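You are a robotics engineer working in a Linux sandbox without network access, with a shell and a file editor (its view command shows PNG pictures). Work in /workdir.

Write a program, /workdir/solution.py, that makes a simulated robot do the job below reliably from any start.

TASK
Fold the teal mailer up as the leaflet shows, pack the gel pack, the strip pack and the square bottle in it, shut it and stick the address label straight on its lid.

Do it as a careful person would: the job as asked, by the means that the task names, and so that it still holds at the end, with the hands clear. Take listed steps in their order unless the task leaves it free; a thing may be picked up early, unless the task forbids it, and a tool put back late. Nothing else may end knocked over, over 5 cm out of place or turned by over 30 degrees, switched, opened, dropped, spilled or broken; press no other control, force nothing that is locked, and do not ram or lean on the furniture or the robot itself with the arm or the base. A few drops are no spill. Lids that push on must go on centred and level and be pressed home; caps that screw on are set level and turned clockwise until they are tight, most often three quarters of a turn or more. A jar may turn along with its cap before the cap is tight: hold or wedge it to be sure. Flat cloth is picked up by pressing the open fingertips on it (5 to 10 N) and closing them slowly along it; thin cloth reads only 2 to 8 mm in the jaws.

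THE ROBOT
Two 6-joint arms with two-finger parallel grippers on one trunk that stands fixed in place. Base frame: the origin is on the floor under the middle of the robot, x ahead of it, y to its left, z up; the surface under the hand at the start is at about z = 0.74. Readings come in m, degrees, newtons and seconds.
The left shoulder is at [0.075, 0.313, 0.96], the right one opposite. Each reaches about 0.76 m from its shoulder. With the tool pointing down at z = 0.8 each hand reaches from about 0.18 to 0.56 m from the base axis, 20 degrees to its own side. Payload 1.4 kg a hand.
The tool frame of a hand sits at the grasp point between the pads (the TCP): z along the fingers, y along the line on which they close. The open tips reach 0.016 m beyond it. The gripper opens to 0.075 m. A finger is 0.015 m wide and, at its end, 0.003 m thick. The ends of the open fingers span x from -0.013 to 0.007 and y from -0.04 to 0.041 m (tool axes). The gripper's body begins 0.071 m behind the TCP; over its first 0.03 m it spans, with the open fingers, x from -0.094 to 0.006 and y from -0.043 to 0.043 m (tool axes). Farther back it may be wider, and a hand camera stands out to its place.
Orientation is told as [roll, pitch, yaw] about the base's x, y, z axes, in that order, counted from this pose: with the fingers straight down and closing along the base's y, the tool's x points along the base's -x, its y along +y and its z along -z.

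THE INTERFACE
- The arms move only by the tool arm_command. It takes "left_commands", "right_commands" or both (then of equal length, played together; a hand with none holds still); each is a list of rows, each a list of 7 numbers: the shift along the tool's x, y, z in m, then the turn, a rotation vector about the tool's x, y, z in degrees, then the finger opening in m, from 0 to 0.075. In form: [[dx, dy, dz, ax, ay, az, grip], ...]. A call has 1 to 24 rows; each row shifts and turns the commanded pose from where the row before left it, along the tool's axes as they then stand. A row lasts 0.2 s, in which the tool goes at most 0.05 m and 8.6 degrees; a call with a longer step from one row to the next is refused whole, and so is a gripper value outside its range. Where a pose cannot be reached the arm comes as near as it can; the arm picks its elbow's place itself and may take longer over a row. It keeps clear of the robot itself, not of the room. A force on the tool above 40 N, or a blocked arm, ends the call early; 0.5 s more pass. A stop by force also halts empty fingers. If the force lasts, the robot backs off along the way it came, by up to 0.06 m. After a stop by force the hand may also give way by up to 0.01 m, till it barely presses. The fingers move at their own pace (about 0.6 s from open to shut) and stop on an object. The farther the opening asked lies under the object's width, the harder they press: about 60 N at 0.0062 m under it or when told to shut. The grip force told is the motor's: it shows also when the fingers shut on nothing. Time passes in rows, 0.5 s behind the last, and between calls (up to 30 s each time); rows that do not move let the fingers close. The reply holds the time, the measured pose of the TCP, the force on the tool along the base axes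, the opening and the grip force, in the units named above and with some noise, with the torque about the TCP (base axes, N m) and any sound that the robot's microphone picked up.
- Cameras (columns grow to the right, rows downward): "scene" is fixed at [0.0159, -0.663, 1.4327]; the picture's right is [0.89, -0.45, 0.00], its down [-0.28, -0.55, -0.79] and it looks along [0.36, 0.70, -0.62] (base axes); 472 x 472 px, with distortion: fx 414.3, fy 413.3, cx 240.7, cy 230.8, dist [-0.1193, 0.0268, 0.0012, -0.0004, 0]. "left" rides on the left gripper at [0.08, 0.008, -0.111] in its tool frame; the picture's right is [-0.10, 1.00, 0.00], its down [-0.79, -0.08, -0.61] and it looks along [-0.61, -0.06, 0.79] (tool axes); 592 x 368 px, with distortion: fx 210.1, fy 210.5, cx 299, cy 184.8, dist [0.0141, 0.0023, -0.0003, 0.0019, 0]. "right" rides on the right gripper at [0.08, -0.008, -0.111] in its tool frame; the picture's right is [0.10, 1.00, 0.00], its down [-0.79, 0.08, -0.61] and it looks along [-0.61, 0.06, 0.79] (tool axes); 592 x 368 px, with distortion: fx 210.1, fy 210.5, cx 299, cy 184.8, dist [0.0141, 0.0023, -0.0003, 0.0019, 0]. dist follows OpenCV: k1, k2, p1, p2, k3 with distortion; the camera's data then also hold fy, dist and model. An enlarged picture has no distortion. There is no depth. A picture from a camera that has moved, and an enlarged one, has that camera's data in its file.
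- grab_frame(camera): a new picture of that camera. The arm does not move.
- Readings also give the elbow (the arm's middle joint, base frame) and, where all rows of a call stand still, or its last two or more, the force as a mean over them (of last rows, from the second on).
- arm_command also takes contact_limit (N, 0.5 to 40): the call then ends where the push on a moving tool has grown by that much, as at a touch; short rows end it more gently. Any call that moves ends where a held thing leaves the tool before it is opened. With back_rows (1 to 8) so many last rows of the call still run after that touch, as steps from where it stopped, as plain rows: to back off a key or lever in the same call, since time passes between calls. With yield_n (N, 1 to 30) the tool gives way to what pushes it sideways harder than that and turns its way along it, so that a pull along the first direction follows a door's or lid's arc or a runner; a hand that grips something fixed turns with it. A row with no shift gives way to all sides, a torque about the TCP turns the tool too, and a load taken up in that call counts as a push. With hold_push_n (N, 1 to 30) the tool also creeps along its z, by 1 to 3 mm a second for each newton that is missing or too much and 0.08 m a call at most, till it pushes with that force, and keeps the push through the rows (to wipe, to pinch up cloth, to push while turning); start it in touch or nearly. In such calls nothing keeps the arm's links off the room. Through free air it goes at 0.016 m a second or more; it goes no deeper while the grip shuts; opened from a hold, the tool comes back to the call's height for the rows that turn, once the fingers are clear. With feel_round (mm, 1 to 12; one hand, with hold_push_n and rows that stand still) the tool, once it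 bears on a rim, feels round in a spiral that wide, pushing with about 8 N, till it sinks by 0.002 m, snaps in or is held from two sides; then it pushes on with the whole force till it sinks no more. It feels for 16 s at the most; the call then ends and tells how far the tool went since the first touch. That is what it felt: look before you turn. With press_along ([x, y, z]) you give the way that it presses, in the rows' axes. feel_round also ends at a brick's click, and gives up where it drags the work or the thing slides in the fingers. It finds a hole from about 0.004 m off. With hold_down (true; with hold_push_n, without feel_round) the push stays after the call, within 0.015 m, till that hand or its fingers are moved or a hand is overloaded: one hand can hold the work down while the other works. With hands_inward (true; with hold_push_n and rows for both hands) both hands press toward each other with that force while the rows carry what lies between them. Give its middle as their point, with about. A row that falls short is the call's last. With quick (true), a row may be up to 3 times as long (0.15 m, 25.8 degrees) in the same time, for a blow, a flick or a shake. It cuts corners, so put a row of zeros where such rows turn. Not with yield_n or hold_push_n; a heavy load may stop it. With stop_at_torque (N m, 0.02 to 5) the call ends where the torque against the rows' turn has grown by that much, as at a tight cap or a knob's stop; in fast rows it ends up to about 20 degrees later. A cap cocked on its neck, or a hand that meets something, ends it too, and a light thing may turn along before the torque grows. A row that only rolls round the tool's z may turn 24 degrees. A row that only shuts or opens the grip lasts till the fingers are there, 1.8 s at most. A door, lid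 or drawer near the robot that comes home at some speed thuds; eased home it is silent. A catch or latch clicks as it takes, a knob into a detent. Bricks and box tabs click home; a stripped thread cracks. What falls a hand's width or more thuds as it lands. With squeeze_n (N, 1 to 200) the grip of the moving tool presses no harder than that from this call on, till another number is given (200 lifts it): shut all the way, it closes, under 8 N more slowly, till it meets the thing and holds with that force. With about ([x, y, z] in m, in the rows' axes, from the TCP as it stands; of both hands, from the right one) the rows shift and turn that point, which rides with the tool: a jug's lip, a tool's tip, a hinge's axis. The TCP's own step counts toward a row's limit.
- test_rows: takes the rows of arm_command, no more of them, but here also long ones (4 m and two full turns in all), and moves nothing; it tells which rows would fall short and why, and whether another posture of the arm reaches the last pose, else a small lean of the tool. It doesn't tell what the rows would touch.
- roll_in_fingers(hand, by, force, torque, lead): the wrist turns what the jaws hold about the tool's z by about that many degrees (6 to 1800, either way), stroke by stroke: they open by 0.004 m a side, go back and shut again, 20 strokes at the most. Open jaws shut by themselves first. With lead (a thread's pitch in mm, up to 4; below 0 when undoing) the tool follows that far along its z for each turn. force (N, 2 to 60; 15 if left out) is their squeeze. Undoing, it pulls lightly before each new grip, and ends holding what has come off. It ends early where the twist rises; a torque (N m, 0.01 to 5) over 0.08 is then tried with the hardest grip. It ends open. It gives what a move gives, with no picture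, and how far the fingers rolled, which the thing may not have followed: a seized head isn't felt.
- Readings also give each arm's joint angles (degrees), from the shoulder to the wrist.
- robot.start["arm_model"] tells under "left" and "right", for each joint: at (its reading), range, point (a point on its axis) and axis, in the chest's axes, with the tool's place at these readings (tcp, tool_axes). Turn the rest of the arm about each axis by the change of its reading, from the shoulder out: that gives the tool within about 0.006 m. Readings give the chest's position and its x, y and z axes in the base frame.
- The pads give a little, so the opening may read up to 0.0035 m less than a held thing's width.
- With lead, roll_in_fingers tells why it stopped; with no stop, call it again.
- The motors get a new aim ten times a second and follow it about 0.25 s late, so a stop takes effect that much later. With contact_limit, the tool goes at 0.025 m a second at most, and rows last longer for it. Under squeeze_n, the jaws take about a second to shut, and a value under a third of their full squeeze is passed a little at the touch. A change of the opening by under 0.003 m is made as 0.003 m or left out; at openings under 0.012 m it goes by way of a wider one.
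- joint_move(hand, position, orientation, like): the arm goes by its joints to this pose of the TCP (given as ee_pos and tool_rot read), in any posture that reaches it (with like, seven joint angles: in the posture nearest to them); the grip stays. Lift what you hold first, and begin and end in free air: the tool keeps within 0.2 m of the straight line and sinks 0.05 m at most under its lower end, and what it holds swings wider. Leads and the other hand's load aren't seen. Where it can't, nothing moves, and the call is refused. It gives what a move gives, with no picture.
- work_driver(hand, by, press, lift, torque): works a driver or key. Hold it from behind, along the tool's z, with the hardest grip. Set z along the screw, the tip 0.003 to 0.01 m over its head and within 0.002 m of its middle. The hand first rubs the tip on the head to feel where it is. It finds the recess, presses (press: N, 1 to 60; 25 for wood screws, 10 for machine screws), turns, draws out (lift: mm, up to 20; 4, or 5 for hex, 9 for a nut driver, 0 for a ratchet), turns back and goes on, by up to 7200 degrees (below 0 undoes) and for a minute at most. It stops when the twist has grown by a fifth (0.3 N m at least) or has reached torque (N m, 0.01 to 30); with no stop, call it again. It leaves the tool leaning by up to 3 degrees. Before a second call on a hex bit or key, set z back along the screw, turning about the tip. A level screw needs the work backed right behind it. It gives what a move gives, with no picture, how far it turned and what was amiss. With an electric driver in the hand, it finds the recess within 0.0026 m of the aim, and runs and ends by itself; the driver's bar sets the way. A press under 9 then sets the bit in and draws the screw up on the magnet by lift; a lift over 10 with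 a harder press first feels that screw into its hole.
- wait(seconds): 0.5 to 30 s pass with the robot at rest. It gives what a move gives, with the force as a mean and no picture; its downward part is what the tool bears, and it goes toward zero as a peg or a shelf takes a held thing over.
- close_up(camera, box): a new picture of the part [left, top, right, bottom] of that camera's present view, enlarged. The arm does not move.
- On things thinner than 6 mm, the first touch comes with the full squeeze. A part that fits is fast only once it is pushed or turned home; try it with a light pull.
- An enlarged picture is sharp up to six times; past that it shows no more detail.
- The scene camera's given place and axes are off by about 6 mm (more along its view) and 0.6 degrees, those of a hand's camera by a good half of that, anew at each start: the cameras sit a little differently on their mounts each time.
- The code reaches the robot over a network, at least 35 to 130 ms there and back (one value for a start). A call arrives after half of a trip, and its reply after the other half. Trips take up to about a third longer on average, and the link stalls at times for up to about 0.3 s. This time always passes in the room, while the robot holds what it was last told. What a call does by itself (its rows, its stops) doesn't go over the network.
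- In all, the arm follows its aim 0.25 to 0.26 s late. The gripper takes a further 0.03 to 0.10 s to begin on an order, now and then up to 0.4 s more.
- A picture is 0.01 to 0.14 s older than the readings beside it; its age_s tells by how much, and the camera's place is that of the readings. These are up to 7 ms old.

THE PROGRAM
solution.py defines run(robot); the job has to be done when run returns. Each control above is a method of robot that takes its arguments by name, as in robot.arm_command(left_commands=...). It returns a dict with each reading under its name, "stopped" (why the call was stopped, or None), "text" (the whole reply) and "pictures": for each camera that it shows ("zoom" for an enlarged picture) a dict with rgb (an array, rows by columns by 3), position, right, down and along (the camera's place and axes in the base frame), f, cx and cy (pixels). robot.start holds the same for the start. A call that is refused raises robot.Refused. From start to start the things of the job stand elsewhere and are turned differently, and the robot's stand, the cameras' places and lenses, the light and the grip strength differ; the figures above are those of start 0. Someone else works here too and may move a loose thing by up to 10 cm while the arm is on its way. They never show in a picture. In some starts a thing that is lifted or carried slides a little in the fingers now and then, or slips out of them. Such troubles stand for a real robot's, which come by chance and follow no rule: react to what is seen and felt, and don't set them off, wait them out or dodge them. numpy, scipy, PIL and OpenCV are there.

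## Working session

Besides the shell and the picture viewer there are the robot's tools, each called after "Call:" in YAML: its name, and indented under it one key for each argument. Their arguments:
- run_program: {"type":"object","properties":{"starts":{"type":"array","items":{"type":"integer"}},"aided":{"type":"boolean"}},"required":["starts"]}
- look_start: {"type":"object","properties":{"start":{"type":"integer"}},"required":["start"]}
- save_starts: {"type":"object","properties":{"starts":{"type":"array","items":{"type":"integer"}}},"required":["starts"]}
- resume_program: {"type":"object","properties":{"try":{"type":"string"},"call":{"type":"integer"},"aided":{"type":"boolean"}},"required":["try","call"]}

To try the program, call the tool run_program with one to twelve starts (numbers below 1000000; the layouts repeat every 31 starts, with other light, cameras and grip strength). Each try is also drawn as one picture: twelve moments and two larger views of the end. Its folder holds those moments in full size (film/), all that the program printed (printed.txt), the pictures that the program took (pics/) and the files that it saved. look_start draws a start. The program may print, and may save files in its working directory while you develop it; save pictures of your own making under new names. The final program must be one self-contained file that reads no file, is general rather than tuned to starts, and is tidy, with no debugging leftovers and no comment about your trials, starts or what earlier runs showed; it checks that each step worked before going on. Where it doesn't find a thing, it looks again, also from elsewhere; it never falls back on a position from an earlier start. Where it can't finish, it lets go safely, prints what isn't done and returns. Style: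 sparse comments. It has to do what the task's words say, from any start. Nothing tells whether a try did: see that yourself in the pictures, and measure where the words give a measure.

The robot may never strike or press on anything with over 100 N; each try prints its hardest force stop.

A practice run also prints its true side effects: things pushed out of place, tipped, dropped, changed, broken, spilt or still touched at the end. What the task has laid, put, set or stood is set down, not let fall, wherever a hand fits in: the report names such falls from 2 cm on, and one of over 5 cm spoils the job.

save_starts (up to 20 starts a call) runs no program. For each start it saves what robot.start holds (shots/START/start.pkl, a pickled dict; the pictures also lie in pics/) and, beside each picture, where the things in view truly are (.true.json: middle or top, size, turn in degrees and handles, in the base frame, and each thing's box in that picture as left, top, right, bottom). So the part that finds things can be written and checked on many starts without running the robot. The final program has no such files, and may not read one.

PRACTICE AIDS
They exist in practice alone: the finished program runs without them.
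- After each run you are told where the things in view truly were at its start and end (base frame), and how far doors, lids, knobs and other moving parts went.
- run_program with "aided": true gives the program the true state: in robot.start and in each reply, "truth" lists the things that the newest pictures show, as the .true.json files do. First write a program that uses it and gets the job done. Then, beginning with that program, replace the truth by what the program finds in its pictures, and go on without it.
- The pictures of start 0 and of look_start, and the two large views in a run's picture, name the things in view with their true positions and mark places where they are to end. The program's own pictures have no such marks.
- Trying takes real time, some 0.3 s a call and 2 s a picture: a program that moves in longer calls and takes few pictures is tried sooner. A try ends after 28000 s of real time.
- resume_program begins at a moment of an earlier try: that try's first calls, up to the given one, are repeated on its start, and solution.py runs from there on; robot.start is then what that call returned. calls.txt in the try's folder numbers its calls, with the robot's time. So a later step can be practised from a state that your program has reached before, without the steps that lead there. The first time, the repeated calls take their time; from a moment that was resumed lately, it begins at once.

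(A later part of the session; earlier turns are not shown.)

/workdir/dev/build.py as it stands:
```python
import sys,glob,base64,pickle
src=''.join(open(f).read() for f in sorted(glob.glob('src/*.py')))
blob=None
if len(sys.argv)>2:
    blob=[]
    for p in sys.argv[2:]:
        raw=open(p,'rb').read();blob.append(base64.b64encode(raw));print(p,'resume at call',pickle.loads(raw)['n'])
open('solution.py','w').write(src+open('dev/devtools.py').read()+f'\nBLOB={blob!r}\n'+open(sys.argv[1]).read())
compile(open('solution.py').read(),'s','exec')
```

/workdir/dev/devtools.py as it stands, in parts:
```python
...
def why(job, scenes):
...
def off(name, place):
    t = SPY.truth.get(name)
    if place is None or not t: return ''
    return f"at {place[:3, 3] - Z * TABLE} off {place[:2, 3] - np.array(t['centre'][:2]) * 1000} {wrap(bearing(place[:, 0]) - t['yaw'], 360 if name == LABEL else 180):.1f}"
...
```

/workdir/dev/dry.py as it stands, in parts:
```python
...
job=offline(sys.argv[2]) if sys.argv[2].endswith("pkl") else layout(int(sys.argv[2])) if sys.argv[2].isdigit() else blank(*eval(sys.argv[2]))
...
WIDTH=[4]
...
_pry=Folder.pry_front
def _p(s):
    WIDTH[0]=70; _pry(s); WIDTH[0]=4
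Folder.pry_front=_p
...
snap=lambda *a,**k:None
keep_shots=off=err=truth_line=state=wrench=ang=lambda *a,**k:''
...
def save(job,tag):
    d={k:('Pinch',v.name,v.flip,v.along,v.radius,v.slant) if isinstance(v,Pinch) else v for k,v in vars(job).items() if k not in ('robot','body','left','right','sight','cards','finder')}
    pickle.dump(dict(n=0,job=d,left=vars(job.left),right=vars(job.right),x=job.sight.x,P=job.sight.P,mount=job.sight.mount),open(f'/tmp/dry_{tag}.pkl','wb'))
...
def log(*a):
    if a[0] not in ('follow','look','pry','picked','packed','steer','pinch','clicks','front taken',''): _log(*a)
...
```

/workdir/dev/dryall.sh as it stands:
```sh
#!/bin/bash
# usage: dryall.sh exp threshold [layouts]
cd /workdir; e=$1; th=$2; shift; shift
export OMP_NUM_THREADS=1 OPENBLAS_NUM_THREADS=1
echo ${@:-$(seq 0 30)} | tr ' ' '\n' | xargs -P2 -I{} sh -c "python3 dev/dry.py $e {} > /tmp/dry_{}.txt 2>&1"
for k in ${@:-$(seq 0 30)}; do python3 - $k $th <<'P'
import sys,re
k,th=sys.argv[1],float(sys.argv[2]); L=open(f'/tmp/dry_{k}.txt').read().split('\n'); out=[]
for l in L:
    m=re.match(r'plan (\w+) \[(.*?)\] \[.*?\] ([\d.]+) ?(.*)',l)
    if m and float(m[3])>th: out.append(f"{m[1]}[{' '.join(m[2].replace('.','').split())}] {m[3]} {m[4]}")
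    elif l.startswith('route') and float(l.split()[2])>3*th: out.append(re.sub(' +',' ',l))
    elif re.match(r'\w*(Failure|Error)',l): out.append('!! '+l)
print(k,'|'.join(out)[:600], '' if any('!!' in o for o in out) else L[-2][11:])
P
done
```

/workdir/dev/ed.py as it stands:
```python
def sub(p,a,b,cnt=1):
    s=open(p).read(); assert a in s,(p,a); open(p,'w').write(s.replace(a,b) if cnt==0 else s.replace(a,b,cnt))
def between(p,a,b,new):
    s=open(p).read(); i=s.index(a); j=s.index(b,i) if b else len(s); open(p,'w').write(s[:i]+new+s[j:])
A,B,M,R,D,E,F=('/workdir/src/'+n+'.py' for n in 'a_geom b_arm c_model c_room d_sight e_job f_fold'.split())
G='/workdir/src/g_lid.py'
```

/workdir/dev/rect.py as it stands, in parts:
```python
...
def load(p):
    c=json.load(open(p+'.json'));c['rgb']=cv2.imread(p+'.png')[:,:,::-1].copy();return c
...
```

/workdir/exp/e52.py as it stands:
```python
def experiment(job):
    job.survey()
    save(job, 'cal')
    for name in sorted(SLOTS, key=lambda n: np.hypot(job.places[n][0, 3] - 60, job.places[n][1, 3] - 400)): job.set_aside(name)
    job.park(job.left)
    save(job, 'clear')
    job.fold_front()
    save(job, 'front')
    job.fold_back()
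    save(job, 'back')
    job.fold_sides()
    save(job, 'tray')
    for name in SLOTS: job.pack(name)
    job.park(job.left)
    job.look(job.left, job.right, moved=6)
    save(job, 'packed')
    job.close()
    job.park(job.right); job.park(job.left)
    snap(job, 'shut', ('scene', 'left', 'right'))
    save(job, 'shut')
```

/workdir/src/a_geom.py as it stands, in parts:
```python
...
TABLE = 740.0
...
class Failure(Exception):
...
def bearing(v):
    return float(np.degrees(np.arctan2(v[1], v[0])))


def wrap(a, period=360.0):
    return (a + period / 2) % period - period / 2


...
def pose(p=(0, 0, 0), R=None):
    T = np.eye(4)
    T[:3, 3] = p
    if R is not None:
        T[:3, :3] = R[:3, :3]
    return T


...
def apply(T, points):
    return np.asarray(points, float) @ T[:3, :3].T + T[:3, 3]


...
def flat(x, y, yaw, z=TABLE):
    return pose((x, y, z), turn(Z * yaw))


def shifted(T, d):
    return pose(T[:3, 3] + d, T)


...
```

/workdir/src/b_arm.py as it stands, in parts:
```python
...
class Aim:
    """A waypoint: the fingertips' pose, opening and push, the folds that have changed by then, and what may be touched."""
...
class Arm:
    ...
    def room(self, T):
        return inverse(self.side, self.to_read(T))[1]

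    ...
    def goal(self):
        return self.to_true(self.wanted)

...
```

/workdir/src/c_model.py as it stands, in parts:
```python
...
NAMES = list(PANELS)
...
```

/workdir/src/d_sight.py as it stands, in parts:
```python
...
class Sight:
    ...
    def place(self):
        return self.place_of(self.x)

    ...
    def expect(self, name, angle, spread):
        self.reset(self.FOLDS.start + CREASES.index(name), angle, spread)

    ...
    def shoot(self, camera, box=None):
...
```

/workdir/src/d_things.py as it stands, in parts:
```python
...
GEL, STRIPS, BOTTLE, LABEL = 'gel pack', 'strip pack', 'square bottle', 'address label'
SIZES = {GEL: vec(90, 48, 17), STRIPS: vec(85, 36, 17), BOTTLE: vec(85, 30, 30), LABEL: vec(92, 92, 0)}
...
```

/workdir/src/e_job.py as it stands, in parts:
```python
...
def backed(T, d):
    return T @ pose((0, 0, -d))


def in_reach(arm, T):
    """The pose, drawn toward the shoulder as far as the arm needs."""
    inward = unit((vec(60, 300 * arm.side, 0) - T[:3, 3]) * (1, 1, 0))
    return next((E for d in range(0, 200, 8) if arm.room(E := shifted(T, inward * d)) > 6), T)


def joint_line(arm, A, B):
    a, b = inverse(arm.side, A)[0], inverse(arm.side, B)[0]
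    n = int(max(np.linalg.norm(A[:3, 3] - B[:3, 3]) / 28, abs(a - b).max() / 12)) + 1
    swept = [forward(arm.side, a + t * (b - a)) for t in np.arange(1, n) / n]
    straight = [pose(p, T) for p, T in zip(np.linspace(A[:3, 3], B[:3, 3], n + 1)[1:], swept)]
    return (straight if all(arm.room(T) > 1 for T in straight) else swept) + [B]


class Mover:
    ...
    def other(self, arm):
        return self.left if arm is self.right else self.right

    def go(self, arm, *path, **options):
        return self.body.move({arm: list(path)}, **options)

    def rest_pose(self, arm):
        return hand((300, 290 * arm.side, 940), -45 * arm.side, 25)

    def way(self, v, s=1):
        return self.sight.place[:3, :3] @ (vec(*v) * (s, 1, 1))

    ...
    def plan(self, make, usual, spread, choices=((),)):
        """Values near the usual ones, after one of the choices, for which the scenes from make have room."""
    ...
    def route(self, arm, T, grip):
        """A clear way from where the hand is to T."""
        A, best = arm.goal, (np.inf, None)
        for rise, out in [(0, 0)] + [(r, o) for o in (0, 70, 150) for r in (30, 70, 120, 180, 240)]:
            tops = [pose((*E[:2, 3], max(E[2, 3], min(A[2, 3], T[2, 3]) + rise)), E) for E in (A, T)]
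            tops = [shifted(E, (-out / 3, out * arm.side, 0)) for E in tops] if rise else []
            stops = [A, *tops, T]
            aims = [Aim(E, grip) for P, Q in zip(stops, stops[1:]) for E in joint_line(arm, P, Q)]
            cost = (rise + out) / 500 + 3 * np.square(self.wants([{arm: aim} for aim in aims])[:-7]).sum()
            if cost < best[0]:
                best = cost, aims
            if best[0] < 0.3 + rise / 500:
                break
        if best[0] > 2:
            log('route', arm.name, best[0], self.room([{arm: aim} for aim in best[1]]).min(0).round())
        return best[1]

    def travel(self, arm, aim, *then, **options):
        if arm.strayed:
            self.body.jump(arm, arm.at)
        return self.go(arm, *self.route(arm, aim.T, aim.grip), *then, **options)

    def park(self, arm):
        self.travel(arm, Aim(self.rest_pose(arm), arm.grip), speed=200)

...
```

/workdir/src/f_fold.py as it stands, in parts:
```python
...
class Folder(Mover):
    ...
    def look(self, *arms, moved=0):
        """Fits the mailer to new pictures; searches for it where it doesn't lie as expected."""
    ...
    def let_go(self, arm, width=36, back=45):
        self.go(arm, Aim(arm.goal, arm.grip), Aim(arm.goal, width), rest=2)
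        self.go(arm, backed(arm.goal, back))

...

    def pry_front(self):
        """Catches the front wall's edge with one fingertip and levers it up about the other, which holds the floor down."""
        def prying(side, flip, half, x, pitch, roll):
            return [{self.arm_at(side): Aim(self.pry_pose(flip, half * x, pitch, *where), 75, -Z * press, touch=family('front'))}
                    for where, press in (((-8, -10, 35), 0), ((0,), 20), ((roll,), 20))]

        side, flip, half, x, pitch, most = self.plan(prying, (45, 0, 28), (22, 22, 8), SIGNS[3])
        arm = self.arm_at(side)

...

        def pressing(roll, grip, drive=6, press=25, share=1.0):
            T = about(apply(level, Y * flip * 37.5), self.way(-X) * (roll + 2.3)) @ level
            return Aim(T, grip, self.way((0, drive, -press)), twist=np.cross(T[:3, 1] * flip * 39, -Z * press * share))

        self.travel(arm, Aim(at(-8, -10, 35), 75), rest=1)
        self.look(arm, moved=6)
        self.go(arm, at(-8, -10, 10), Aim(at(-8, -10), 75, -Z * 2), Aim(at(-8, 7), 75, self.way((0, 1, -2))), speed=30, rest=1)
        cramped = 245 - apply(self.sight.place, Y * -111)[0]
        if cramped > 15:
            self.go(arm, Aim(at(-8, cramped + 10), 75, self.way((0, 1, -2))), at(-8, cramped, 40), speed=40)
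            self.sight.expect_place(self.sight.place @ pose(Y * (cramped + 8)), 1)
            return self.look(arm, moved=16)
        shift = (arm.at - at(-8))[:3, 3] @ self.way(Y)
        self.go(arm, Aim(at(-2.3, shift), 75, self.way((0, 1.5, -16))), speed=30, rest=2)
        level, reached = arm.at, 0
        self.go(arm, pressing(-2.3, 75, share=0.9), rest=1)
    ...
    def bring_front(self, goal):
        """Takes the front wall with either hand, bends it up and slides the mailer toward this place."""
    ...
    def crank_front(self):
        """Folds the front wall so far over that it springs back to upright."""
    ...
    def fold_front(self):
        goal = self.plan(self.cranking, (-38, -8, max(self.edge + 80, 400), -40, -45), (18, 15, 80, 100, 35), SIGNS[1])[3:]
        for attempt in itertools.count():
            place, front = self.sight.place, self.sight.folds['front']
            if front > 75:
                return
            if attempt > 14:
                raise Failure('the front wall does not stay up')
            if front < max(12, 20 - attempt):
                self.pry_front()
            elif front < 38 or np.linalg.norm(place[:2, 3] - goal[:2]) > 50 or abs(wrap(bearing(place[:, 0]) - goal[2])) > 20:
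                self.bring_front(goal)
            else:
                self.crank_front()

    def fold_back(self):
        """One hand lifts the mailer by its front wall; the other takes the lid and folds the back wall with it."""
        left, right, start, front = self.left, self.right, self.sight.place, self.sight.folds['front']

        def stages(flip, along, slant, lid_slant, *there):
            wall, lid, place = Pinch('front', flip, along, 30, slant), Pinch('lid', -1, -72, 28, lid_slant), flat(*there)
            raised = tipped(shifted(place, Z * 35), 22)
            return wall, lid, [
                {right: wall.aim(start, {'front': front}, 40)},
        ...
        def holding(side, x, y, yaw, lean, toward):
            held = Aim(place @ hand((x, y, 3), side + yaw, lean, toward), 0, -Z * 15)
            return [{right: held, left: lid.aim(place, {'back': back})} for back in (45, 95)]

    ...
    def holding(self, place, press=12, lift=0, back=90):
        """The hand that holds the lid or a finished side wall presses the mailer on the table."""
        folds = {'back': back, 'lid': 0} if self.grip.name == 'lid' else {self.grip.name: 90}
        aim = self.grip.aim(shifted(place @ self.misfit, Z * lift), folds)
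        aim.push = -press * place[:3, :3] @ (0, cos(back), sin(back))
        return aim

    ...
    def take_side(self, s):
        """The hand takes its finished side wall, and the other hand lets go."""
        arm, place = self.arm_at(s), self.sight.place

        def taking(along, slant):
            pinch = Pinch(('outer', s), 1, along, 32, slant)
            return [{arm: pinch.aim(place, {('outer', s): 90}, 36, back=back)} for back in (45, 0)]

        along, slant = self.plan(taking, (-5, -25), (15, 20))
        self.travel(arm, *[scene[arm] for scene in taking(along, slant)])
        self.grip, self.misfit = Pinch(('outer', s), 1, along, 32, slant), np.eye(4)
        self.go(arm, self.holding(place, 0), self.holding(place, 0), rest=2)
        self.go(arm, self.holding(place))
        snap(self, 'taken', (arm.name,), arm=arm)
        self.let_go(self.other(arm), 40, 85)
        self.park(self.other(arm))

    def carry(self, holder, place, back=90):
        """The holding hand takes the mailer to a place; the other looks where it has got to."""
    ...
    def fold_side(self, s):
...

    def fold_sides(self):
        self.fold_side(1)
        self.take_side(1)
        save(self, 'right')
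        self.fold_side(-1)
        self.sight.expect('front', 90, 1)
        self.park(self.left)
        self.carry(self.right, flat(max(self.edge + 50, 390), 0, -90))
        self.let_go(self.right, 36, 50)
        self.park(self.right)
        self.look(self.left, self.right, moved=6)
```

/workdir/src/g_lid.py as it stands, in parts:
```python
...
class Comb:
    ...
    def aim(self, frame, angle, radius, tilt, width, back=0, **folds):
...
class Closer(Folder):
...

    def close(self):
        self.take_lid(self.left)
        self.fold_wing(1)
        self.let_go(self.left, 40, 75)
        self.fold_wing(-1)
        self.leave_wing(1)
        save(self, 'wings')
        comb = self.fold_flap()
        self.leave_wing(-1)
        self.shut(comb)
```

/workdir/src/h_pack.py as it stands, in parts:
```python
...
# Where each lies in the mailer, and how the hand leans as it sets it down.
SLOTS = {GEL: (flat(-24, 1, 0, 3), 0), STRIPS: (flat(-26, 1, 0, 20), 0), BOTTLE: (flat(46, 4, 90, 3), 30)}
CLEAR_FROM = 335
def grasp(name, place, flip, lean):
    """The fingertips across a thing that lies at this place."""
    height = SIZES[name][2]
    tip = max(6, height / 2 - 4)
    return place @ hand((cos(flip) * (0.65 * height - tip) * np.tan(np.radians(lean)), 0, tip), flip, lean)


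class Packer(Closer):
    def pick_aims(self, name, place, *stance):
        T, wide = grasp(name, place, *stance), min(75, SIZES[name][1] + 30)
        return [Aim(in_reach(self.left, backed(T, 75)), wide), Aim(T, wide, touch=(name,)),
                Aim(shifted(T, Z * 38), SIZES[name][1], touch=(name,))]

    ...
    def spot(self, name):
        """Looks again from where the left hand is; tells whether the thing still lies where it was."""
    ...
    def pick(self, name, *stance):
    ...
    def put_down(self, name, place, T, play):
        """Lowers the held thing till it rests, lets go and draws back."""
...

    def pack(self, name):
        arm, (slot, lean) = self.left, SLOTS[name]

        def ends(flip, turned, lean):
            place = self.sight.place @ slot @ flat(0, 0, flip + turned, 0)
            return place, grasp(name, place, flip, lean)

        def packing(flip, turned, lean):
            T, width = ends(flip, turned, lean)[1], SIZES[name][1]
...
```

```bash
cd /workdir && cat > /tmp/p.py <<'E'
exec(open('/workdir/dev/ed.py').read())
H='/workdir/src/h_pack.py'
sub(F,'''        """The hand takes its finished side wall, and the other hand lets go."""
''','')
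sub(F,'''        self.let_go(self.other(arm), 40, 85)
        self.park(self.other(arm))
''','')
between(F,"    def fold_sides(self):",None,'''    def fold_sides(self):
        self.fold_side(1)
        self.take_side(1)
        self.let_go(self.left, 40, 85)
        self.park(self.left)
        save(self, 'right')
        self.fold_side(-1)
        self.sight.expect('front', 90, 1)
        self.park(self.left)

    def set_tray(self, place):
        """The right hand, which holds a side wall, sets the mailer in a place and leaves it."""
        self.carry(self.right, place)
        self.let_go(self.right, 30, 50)
        self.park(self.right)
        self.look(self.left, self.right, moved=6)
''')
sub(H,"SLOTS = {GEL: (flat(-24, 1, 0, 3), 0), STRIPS: (flat(-26, 1, 0, 20), 0), BOTTLE: (flat(46, 4, 90, 3), 30)}",
"SLOTS = {GEL: (flat(-24, -5, 0, 3), -4), STRIPS: (flat(-26, -5, 0, 20), -4), BOTTLE: (flat(46, 3, 90, 3), 38)}")
between(H,"    def pack(self, name):",None,'''    def slot_aims(self, name, place, lean):
        T, width = grasp(name, place @ SLOTS[name][0], 0, lean), SIZES[name][1]
        return [Aim(shifted(T, Z * 70), width, folds={'place': place}),
                Aim(T, width, folds={'place': place}, touch=[*SLOTS, *NAMES])]

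    def pack(self, name):
        arm, (slot, lean) = self.left, SLOTS[name]

        def packing(flip, lean):
            aims = self.pick_aims(name, self.places[name], flip, lean) + self.slot_aims(name, self.sight.place, lean)
            return [{arm: aim} for aim in aims]

        for _ in range(4):
            flip, lean = self.plan(packing, (lean,), (6,), ((0,), (180,)))
            if self.pick(name, flip, lean):
                self.look(self.right, moved=6)
                over, T = (aim.T for aim in self.slot_aims(name, self.sight.place, lean))
                side = shifted(over, self.way((-150, -20, 0)))
                self.go(arm, *joint_line(arm, arm.goal, shifted(arm.goal, Z * 35)), speed=120)
                self.go(arm, *joint_line(arm, arm.goal, side), over, speed=120, rest=1)
                keep_shots(self, 'over', [self.sight.shoot('left'), self.sight.shoot('right')])
                snap(self, 'over', ('left', 'right'), arm=arm)
                self.go(arm, backed(T, 30), speed=70)
                kept = self.put_down(name, self.sight.place @ slot, T, 8)
                keep_shots(self, 'packed', [self.sight.shoot('left'), self.sight.shoot('right')])
                snap(self, 'packed', ('left',), arm=arm)
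                log('packed', name, off(name, self.places[name]))
                if kept:
                    return
                self.spot(name)
        raise Failure(f'the {name} cannot be packed')

    def fill(self):
        def filling(*there):
            return [{self.left: self.slot_aims(name, flat(*there), lean)[1]} for name, (_, lean) in SLOTS.items()] \\
                + [{self.right: self.holding(flat(*there))}]

        self.set_tray(flat(*self.plan(filling, (max(self.edge + 50, 385), 10, -50), (30, 60, 15))))
        save(self, 'tray')
        for name in SLOTS:
            self.pack(name)
        self.park(self.left)
        for name in SLOTS:
            del self.things[name]
''')
sub(G,"    def close(self):\n","""    def close(self):
        self.look(self.left, self.right, moved=6)
        self.take_side(1)
        self.set_tray(flat(max(self.edge + 50, 390), 0, -90))
        save(self, 'square')
""")
s=open('/workdir/exp/e52.py').read()
a=s.index("    save(job, 'tray')"); b=s.index("    save(job, 'packed')")
open('/workdir/exp/e52.py','w').write(s[:a]+"    job.fill()\n"+s[b:])
E
python3 /tmp/p.py; time python3 dev/dry.py exp/e52.py 0 2>&1 | cut -c1-200 | tail -15
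```

```text
plan sweeping [ 28.   0. 160.   0. 150.] [14. 32. 53. 50. 14. 41.] 0.0 
plan sweeping [ 38.  -4. 186.  -7. 140.] [  7.  12. 163.   9.   4.  47.] 0.09 
plan pushing [ 70.   0.  15. 130.] [ 7. 70. 64. 50. 19. 25.] 0.0 
plan rolling [ 36. 375.  33. -87.] [38. 36. 37.  5.  1. 23.] 1.8 0r.casing:wR=5 0r.finger:wR=1 1r.casing:wR=5 1r.finger:wR=1
plan rolling [-2. 32.] [22. 36. 38. 19.  5. 19.] 0.0 
plan filling [415.  70. -35.] [ 20.  43. 149.  10.   2. -65.] 23.31 0l.arms=-11 1l.arms=-12 2l.arms=-65 3r.finger:wR=2
robot time 421 cpu 16.2
Traceback (most recent call last):
  File "/workdir/dev/dry.py", line 52, in <module>
    try: experiment(job)
         ~~~~~~~~~~^^^^^
  File "<string>", line 12, in experiment
  File "<string>", line 2005, in fill
  File "<string>", line 1043, in plan
NoRoom: the hands have no room
real	0m16.599s
user	0m16.669s
sys	0m0.070s
```

```bash
cd /workdir && cat > /tmp/p.py <<'E'
exec(open('/workdir/dev/ed.py').read())
H='/workdir/src/h_pack.py'
between(H,"            return [{self.left: self.slot_aims","\n        self.set_tray(flat(*self.plan(filling","""            away = Aim(self.rest_pose(self.right), 0)
            scenes = [{self.left: self.slot_aims(name, flat(*there), lean)[1], self.right: away}
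                      for name, (_, lean) in SLOTS.items()]
            return scenes + [{self.right: self.holding(flat(*there))}]
""")
E
python3 /tmp/p.py; time python3 dev/dry.py exp/e52.py 0 2>&1 | cut -c1-200 | tail -15
```

```text
plan pushing [ 70.   0.  15. 130.] [ 7. 70. 64. 50. 19. 25.] 0.0 
plan rolling [ 36. 375.  33. -87.] [38. 36. 37.  5.  1. 23.] 1.8 0r.casing:wR=5 0r.finger:wR=1 1r.casing:wR=5 1r.finger:wR=1
plan rolling [-2. 32.] [22. 36. 38. 19.  5. 19.] 0.0 
plan filling [385.  10. -50.] [ 27.  43. 106.  10.   2.  50.] 0.37 3r.finger:wR=2
plan packing [180.  -4.] [  9.  48. 135.  15.   9.  50.] 0.0 
plan packing [180.  -4.] [ 17.  48. 139.  15.  14.  50.] 1.38 
route left 58.96 [  4. 122. 164.  10.  -8.  50.]
plan packing [ 0. 36.] [15. 44. 73. 11.  5. 50.] 1.52 
route left 7.03 [  8. 105.  98.  10.  -1.  50.]
plan taking [ -7. -23.] [ 64.  72. 158.  11.   3.  50.] 0.11 
plan taking [ 1. 55. 35.] [ 10. 141. 224.  17.  20.  50.] 0.0 
plan combing [ -1. 161.  43.] [  6.  78. 211.  20.  11.  50.] 0.0 
plan combing [  1. 160.  43.] [  6.  73. 194.  19.   7.  50.] 0.0 
plan combing [-1. 45. 32.] [ 5. 52. 93. 50.  5. 50.] 0.06 
robot time 645 cpu 20.6
real	0m21.054s
user	0m21.095s
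sys	0m0.129s
```

```bash
cd /workdir && cat > /tmp/p.py <<'E'
exec(open('/workdir/dev/ed.py').read())
H='/workdir/src/h_pack.py'
between(H,"    def slot_aims(self, name, place, lean):","    def pack(self, name):",'''    def slot_aims(self, name, lean, **changes):
        T, width = grasp(name, changes.get('place', self.sight.place) @ SLOTS[name][0], 0, lean), SIZES[name][1]
        return [Aim(shifted(T, Z * 70), width, folds=changes), Aim(T, width, folds=changes, touch=[*SLOTS, *NAMES])]

''')
sub(H,"self.slot_aims(name, self.sight.place, lean)","self.slot_aims(name, lean)",0)
sub(H,"self.slot_aims(name, flat(*there), lean)","self.slot_aims(name, lean, place=flat(*there))")
sub(E,"self.room([{arm: aim} for aim in best[1]]).min(0).round())","self.room([{arm: aim} for aim in best[1]]).min(0).round(), len(best[1]), why(self, [{arm: aim} for aim in best[1]]))")
E
python3 /tmp/p.py; time python3 dev/dry.py exp/e52.py 0 2>&1 | cut -c1-250 | tail -12
```

```text
plan filling [385.  10. -50.] [ 27.  43. 106.  10.   2.  50.] 0.37 3r.finger:wR=2
plan packing [180.  -4.] [  9.  48. 135.  15.   9.  50.] 0.0 
plan packing [180.  -4.] [ 17.  48. 139.  15.  14.  50.] 0.0 
route left 58.96 [  4. 122. 164.  10.  -8.  50.] 24 2l.reach[-43.  51.  48.  84.   0.  -7.]=4 3l.finger:flap=-8 4l.finger:flap=-0 6l.finger:flap=-6 7l.finger:flap=-8
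plan packing [ 0. 36.] [15. 44. 73. 11.  5. 50.] 0.01 
route left 7.04 [  8. 105.  98.  10.  -1.  50.] 26 1l.finger:flap=-1 2l.finger:flap=1
plan taking [ -7. -23.] [ 64.  72. 158.  11.   3.  50.] 0.11 
plan taking [ 1. 55. 35.] [ 10. 141. 224.  17.  20.  50.] 0.0 
plan combing [ -1. 161.  43.] [  6.  78. 211.  20.  11.  50.] 0.0 
plan combing [  1. 160.  43.] [  6.  73. 194.  19.   7.  50.] 0.0 
plan combing [-1. 45. 32.] [ 5. 52. 93. 50.  5. 50.] 0.06 
robot time 645 cpu 18.7
real	0m19.206s
user	0m19.236s
sys	0m0.140s
```

```bash
cd /workdir && cat > /tmp/p.py <<'E'
exec(open('/workdir/dev/ed.py').read())
H='/workdir/src/h_pack.py'
between(H,"                side = shifted(over, self.way((-150, -20, 0)))","                keep_shots(self, 'over'",'''                side = shifted(over, self.way((-150, -30, 0)))
                self.go(arm, *joint_line(arm, arm.goal, shifted(arm.goal, Z * 35)), speed=120)
                self.travel(arm, Aim(side, 0), over, speed=120, rest=1)
''')
sub(H,"""                log('packed', name, off(name, self.places[name]))
""","""                log('packed', name, off(name, self.places[name]))
                self.go(arm, shifted(side, Z * 15))
""")
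E
python3 /tmp/p.py; time dev/dryall.sh exp/e52.py 3 2>&1 | cut -c1-330
```

```text
0 route left 27.03 [ -7. 121. 27. 30. 24. 50.] 21 0l.reach[ 14. 73. 21. 89. 3. -43.]=-1 1l.reach[ 16. 73. 17. 92. 3. -46.]=-4 2l.reach[ 19. 74. 14. 95. 3. -49.]=-7 649 cpu 17.4
1  605 cpu 18.5
2 route left 35.84 [ 11. 122. 50. -4. -6. 50.] 14 9l.casing:lid=-4 9l.finger:wL=-4 10l.casing:lid=-0 10l.finger:wL=-6 11l.casing:lid=0 649 cpu 18.4
3  636 cpu 20.1
4 route left 20.23 [ -3. 122. 48. 3. -4. 50.] 18 1l.finger:flap=3 3l.casing:flap=3 4l.finger:flap=-4 15l.reach[18. 70. 22. 91. -3. 42.]=-3 16l.reach[18. 67. 30. 85. -3. 42.]=3|route left 23.67 [ 10. 122. 41. 1. -5. 50.] 15 11l.casing:flap=1 11l.finger:wL=-5 12l.casing:lid=4 12l.finger:wL=-2 643 cpu 34.8
5 moving[0 0 37] 77.16 1l.reach[-27.  87.  14.  78.  37.  88.]=-29 2l.reach[-27.  83.  14.  82.  37.  88.]=-33|route left 18.02 [ 12. 122. 41. 4. -3. 50.] 16 11l.finger:wL=-3 12l.casing:lid=6 12l.finger:wL=-3 13l.casing:lid=4 663 cpu 22.8
6  648 cpu 18.7
7 route left 39.94 [ 10. 121. 37. 0. -8. 50.] 16 11l.casing:wL=6 12l.casing:wL=1 12l.finger:wL=-8 13l.casing:wL=0 13l.finger:wL=-5 638 cpu 33.8
8   hands have no room
9  655 cpu 19.5
10 route left 16.91 [ 11. 123. 54. 2. -4. 50.] 14 9l.casing:flap=2 9l.finger:wL=-0 10l.casing:lid=4 10l.finger:wL=-4 11l.casing:lid=5 635 cpu 19.8
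11  640 cpu 18.9
12 moving[0 180 34] 1500.33 1l.reach[-13.  87.  14.  78.  34.  88.]=-157 2l.reach[-13.  84.  14.  82.  34.  88.]=-160|moving[0 180 33] 674.29 1l.reach[-13.  87.  14.  79.  33.  88.]=-102 2l.reach[-13.  83.  14.  82.  33.  88.]=-106|moving[30 180 31] 174.72 1l.reach[-13.  86.  14.  79.  31.  88.]=-48 2l.reach[-13.  82.  14.  83. 
13  639 cpu 17.8
14  632 cpu 18.2
15 moving[0 180 50] 26.12 1l.reach[  8.  89.  14.  59. -47. -66.]=-14 1l.table=3 2l.reach[  8.  85.  14.  63. -47. -66.]=-16 4l.table=3 640 cpu 24.8
16 moving[0 180 50] 30.27 1l.reach[  6.  90.  14.  52. -45. -58.]=-16 1l.table=3 2l.reach[  6.  85.  14.  57. -45. -58.]=-18 4l.table=3 668 cpu 24.9
17  659 cpu 35.7
18 moving[0 180 15] 20.04 1l.reach[-8. 85. 14. 81. 15. 89.]=-10 2l.reach[-8. 81. 14. 85. 15. 89.]=-15 670 cpu 24.5
19 route left 36.4 [ 11. 122. 50. 1. -9. 50.] 14 9l.casing:lid=1 10l.casing:wL=1 10l.finger:wL=-9 11l.casing:wL=1 11l.finger:wL=-2 643 cpu 18.7
20 route left 18.42 [ 15. 124. 35. 6. -6. 50.] 16 11l.casing:wL=6 12l.casing:wL=7 12l.finger:wL=-6 13l.casing:wL=6 13l.finger:wL=1 660 cpu 36.1
21 route left 16.56 [ 15. 124. 35. 8. -4. 50.] 17 12l.finger:wL=-2 13l.finger:wL=-4 657 cpu 39.3
22 route left 31.7 [ 14. 124. 35. -5. -5. 50.] 14 9l.casing:flap=-5 9l.finger:wL=-1 10l.casing:lid=-4 10l.finger:wL=-5 11l.casing:lid=-1 11l.finger:lid=2 633 cpu 19.6
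23 moving[3 0 28] 146.19 1l.reach[-1. 86. 14. 80. 28. 89.]=-43 2l.reach[-1. 82. 14. 84. 28. 89.]=-47 669 cpu 32.9
24  644 cpu 20.1
25  652 cpu 19.9
26 route left 10.27 [ -4. 122. 61. 12. 4. 50.] 19 16l.reach[29. 72. 18. 92. -4. 61.]=-4 17l.reach[29. 68. 29. 85. -4. 61.]=3 644 cpu 20.1
27  685 cpu 40.2
28  645 cpu 21.3
29  669 cpu 43.8
30 moving[0 180 50] 483.82 1l.reach[  5.  89.  14.  59. -48. -66.]=-86 1l.table=3 2l.reach[  5.  86.  14.  63. -48. -66.]=-88 4l.table=3|moving[0 180 50] 90.18 1l.reach[  6.  89.  14.  60. -48. -68.]=-33 1l.table=3 2l.reach[  6.  85.  14.  64. -48. -68.]=-35 4l.table=3 636 cpu 53.4
real	7m3.003s
user	13m31.543s
sys	0m4.021s
```

```bash
cd /workdir && cut -c1-220 /tmp/dry_8.txt | tail -22; cut -c1-200 /tmp/dry_2.txt | tail -12
```

```text
plan moving [ 0.  0. 10.] [ 8. 54. 53. 50. 50. 50.] 0.0 
plan moving [ 0.  0. 10.] [ 23.  49. 259.  50.  38.  50.] 0.0 
plan moving [ 0.  0. 10.] [ 30.  49. 162.  50.  29.  50.] 0.0 
plan cranking [  1. -38.  -8. 399. -39. -45.] [18. 15. 26. 50. 50. 33.] 0.0 
plan prying [ -1.  -1.  -1.  67. -22.  26.] [19. 12.  7. 50. 50. 50.] 0.67 0l.trunk=10 1l.trunk=7
plan prying [-1.  1. -1. 45.  0. 28.] [17. 34. 32. 50. 50. 50.] 0.0 
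plan prying [-1.  1. -1. 45.  0. 28.] [15. 34. 38. 50. 50. 50.] 0.0 
plan bringing [ -1.   1.  -1.  62.   2. 361. -13. -46.] [ 23.  28. -12.  50.  50.  50.] 2.94 0l.trunk=-12
robot time 122 cpu 21.1
Traceback (most recent call last):
  File "/workdir/dev/dry.py", line 52, in <module>
    try: experiment(job)
         ~~~~~~~~~~^^^^^
  File "<string>", line 7, in experiment
  File "<string>", line 1394, in fold_front
  File "<string>", line 1344, in bring_front
  File "<string>", line 1043, in plan
NoRoom: the hands have no room
plan rolling [-2. 31.] [33. 36. 63. 19.  5. 20.] 0.0 
plan filling [396.  10. -53.] [ 28.  43. 106.  10.   2.  50.] 0.37 3r.finger:wR=2
plan packing [ 0. -3.] [  6.  49. 147.  15.  10.  50.] 0.0 
route left 35.84 [ 11. 122.  50.  -4.  -6.  50.] 14 9l.casing:lid=-4 9l.finger:wL=-4 10l.casing:lid=-0 10l.finger:wL=-6 11l.casing:lid=0
plan packing [ 0. -4.] [ 10.  48. 152.  15.  14.  50.] 0.0 
plan packing [180.  36.] [25. 44. 33. 11.  5. 50.] 0.01 
plan taking [ -7. -23.] [ 64.  72. 160.  11.   3.  50.] 0.11 
plan taking [ 1. 55. 35.] [ 10. 141. 224.  17.  20.  50.] 0.0 
plan combing [ -1. 161.  43.] [  6.  78. 211.  20.  11.  50.] 0.0 
plan combing [  1. 160.  43.] [  6.  73. 194.  19.   7.  50.] 0.0 
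plan combing [-1. 45. 32.] [ 5. 52. 93. 50.  5. 50.] 0.06 
robot time 649 cpu 18.4
```

```bash
cd /workdir && cat > /tmp/p.py <<'E'
exec(open('/workdir/dev/ed.py').read())
H='/workdir/src/h_pack.py'
sub(H,"side = shifted(over, self.way((-150, -30, 0)))","side = pose(apply(self.sight.place, (-205, -15, over[2, 3] - TABLE)), over)")
sub(F,"    def pry_front(self):","    def pry_front(self, clear=245):")
sub(F,"cramped = 245 - apply","cramped = clear - apply")
between(F,"            if front < max(12, 20 - attempt):","    def fold_back(self):",'''            try:
                if front < max(12, 20 - attempt):
                    self.pry_front()
                elif front < 38 or np.linalg.norm(place[:2, 3] - goal[:2]) > 50 or abs(wrap(bearing(place[:, 0]) - goal[2])) > 20:
                    self.bring_front(goal)
                else:
                    self.crank_front()
            except NoRoom:
                self.pry_front(min(300, apply(place, Y * -111)[0] + 20))

''')
E
python3 /tmp/p.py; time dev/dryall.sh exp/e52.py 3 0 2 8 22 7 28 2>&1 | cut -c1-330
```

```text
0 route left 27.03 [ -7. 121. 23. 19. 30. 50.] 20 0l.reach[ 14. 73. 21. 89. 3. -43.]=-1 1l.reach[ 16. 73. 17. 92. 3. -46.]=-4 2l.reach[ 19. 74. 14. 95. 3. -49.]=-7 647 cpu 19.6
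2 route left 37.83 [ 12. 122. 48. 4. -7. 50.] 13 8l.casing:wL=7 9l.casing:wL=4 9l.finger:wL=-7 10l.casing:wL=6 10l.finger:wL=-7 11l.casing:wL=6 646 cpu 20.0
8 !! TypeError: _p() takes 1 positional argument but 2 were given 
22 route left 26.11 [ 14. 124. 31. 6. -6. 50.] 14 9l.casing:wL=6 10l.casing:wL=6 10l.finger:wL=-6 11l.finger:wL=-4 630 cpu 18.6
7  636 cpu 34.5
28  645 cpu 19.1
real	1m14.629s
user	2m15.200s
sys	0m0.732s
```

```bash
cd /workdir && cat > /tmp/p.py <<'E'
exec(open('/workdir/dev/ed.py').read())
H='/workdir/src/h_pack.py'
between(H,"                side = pose(apply(","                keep_shots(self, 'over'",'''                beside, before = (pose(apply(self.sight.place, (x, y, over[2, 3] - TABLE)), over)
                                  for x, y in ((-265, 50), (-190, -25)))
                self.go(arm, *joint_line(arm, arm.goal, in_reach(arm, shifted(arm.goal, Z * 35))), speed=120)
                self.travel(arm, Aim(beside, 0), before, over, speed=120, rest=1)
''')
sub(H,"self.go(arm, shifted(side, Z * 15))","self.go(arm, shifted(before, Z * 15), shifted(beside, Z * 15))")
sub('/workdir/dev/dry.py',"def _p(s):\n    WIDTH[0]=70; _pry(s)","def _p(s,*a):\n    WIDTH[0]=70; _pry(s,*a)")
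E
python3 /tmp/p.py; time dev/dryall.sh exp/e52.py 3 0 2 8 22 2>&1 | cut -c1-330; python3 dev/dry.py exp/e52.py 22 -v | sed -n '/plan filling/,$p' | cut -c1-150 | head -50
```

```text
0  642 cpu 18.5
2  645 cpu 18.7
8  684 cpu 52.9
22  628 cpu 17.4
plan filling [385.  10. -50.] [ 27.  43. 106.  10.   2.  50.] 0.37 3r.finger:wR=2
   move 1611 ['right'] [61. 78. 62. 11.  2. 50.]
   move 1612 ['right'] [ 66.  72. 136.  11.   2.  50.]
   move 1615 ['right'] [ 66.  72. 136.  11.   2.  50.]
   move 1211 ['right'] [ 70.  72. 163.  11.  -3.  50.]
   move 1212 ['right'] [ 63. 118. 158.  27.   7.  50.]
   move 1069 ['right'] [ 33. 130. 106.  50.  28.  50.]
plan packing [180.  -0.] [  6.  51. 129.  15.  10.  50.] 0.0 
   move 1069 ['left'] [ 10. 126. 107.  50.  50.  50.]
   move 1888 ['left'] [  7.  51. 270.  50.  24.  50.]
   move 1889 ['left'] [ 13.  51. 270.  50.  -1.  50.]
   move 1892 ['left'] [  6.  89. 277.  50.  27.  50.]
   move 1989 ['left'] [ 11. 106. 273.  50.  50.  50.]
   move 1069 ['left'] [ 20. 124.  33.  18.  12.  50.]
   move 1993 ['left'] [ 33.  84. 139.  16.  24.  50.]
   move 1902 ['left'] [ 37.  64. 131.  16.  23.  50.]
   move 1904 ['left'] [ 38.  54. 129.  15.  18.  50.]
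   move 1905 ['left'] [ 38.  54. 129.  15.   0.  50.]
   move 1906 ['left'] [ 23.  84. 139.  16.   7.  50.]
   move 1998 ['left'] [ 41. 139.  38.  38.  20.  50.]
plan packing [ 0. -4.] [ 17.  48. 139.  15.  14.  50.] 0.0 
   move 1069 ['left'] [ 19. 122.  68.  50.  27.  50.]
   move 1888 ['left'] [ 27.  48. 224.  50.  23.  50.]
   move 1889 ['left'] [ 33.  48. 224.  50.   0.  50.]
   move 1892 ['left'] [ 27.  86. 224.  50.  26.  50.]
   move 1989 ['left'] [ 21. 103. 224.  50.  50.  50.]
   move 1069 ['left'] [ 17. 122.  40.  19.  21.  50.]
   move 1993 ['left'] [ 24.  97. 153.  17.  24.  50.]
   move 1902 ['left'] [ 28.  78. 143.  16.  15.  50.]
   move 1904 ['left'] [ 30.  68. 139.  15.   6.  50.]
   move 1905 ['left'] [ 30.  68. 139.  15.   6.  50.]
   move 1906 ['left'] [ 13.  97. 153.  17.  10.  50.]
   move 1998 ['left'] [ 35. 153.  46.  39.  25.  50.]
plan packing [ 0. 34.] [23. 45. 11. 13.  4. 50.] 0.22 0l.trunk=11
   move 1069 ['left'] [ 37. 107.  11.  50.  32.  50.]
   move 1888 ['left'] [42. 45. 15. 50. 15. 50.]
   move 1889 ['left'] [46. 45. 32. 50. -0. 50.]
   move 1892 ['left'] [46. 83. 32. 50. 13. 50.]
   move 1989 ['left'] [ 46. 101.  37.  50.  50.  50.]
   move 1069 ['left'] [ 20. 118.  13.  16.   5.  50.]
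   move 1993 ['left'] [ 27.  73. 119.  26.  11.  50.]
   move 1902 ['left'] [ 29.  58. 132.  14.   4.  50.]
   move 1904 ['left'] [ 29.  48. 132.  13.   3.  50.]
   move 1905 ['left'] [ 29.  48. 132.  13.   0.  50.]
   move 1906 ['left'] [ 18.  73. 103.  26.   7.  50.]
   move 1998 ['left'] [ 20. 133.  25.  50.  50.  50.]
   move 1069 ['left'] [ 28. 143.  33.  50.  50.  50.]
plan taking [ -7. -23.] [ 64.  72. 158.  11.   3.  50.] 0.11 
   move 1069 ['right'] [ 38.  72. 106.  11.   3.  50.]
   move 1602 ['right'] [ 70.  72. 163.  11.   2.  50.]
real	1m12.380s
user	1m48.155s
sys	0m0.646s
```

```bash
cd /workdir && python3 -c "
import pickle
L=pickle.load(open('dev/layouts.pkl','rb'))
for k in (0,1): print({n:v for n,v in L[k].items() if not n.startswith('teal mailer ')})
" | cut -c1-2500; python3 dev/build.py exp/e52.py
```

```text
{'teal mailer': {'name': 'teal mailer', 'centre': [0.364, 0.006, 0.741], 'size': [0.196, 0.108, 0.003], 'yaw': -101.0, 'tilt': 0, 'foot_top_z': [0.74, 0.743], 'box': [0, 150, 129, 197]}, 'gel pack': {'name': 'gel pack', 'centre': [0.546, 0.207, 0.748], 'size': [0.09, 0.048, 0.017], 'yaw': 161.0, 'tilt': 0, 'foot_top_z': [0.74, 0.757], 'box': [183, 210, 199, 224]}, 'strip pack': {'name': 'strip pack', 'centre': [0.404, 0.346, 0.748], 'size': [0.085, 0.036, 0.017], 'yaw': -76.0, 'tilt': 0, 'foot_top_z': [0.74, 0.757], 'box': [209, 161, 252, 189]}, 'square bottle': {'name': 'square bottle', 'centre': [0.312, 0.286, 0.755], 'size': [0.085, 0.03, 0.03], 'yaw': 113.0, 'tilt': 0, 'foot_top_z': [0.74, 0.77], 'box': [162, 126, 208, 160]}, 'address label': {'name': 'address label', 'centre': [0.407, -0.37, 0.815], 'size': [0.092, 0.092, 0.0], 'yaw': -76.0, 'tilt': 0, 'foot_top_z': [0.814, 0.816]}}
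{'teal mailer': {'name': 'teal mailer', 'centre': [0.447, 0.064, 0.741], 'size': [0.196, 0.108, 0.003], 'yaw': -68.0, 'tilt': 0, 'foot_top_z': [0.74, 0.743], 'box': [1, 168, 114, 231]}, 'gel pack': {'name': 'gel pack', 'centre': [0.645, 0.327, 0.748], 'size': [0.09, 0.048, 0.017], 'yaw': 159.0, 'tilt': 0, 'foot_top_z': [0.74, 0.757]}, 'strip pack': {'name': 'strip pack', 'centre': [0.534, 0.384, 0.748], 'size': [0.085, 0.036, 0.017], 'yaw': 103.0, 'tilt': 0, 'foot_top_z': [0.74, 0.757]}, 'square bottle': {'name': 'square bottle', 'centre': [0.447, 0.461, 0.755], 'size': [0.085, 0.03, 0.03], 'yaw': -31.0, 'tilt': 0, 'foot_top_z': [0.74, 0.77], 'box': [252, 185, 257, 199]}, 'address label': {'name': 'address label', 'centre': [0.402, -0.277, 0.815], 'size': [0.092, 0.092, 0.0], 'yaw': -102.0, 'tilt': 0, 'foot_top_z': [0.814, 0.816]}, 'label feeder': {'name': 'label feeder', 'centre': [0.438, -0.285, 0.777], 'size': [0.12, 0.118, 0.075], 'yaw': -102.0, 'tilt': 0, 'foot_top_z': [0.74, 0.815]}, 'manifold lid': {'name': 'manifold lid', 'centre': [0.393, 0.824, 0.765], 'size': [0.292, 0.078, 0.05], 'yaw': -90.0, 'tilt': 0, 'foot_top_z': [0.74, 0.79], 'box': [366, 150, 559, 200]}, 'stopcock holder': {'name': 'stopcock holder', 'centre': [0.5, 0.84, 0.748], 'size': [0.19, 0.048, 0.016], 'yaw': -90.0, 'tilt': 0, 'foot_top_z': [0.74, 0.756], 'box': [409, 202, 484, 224]}}
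```

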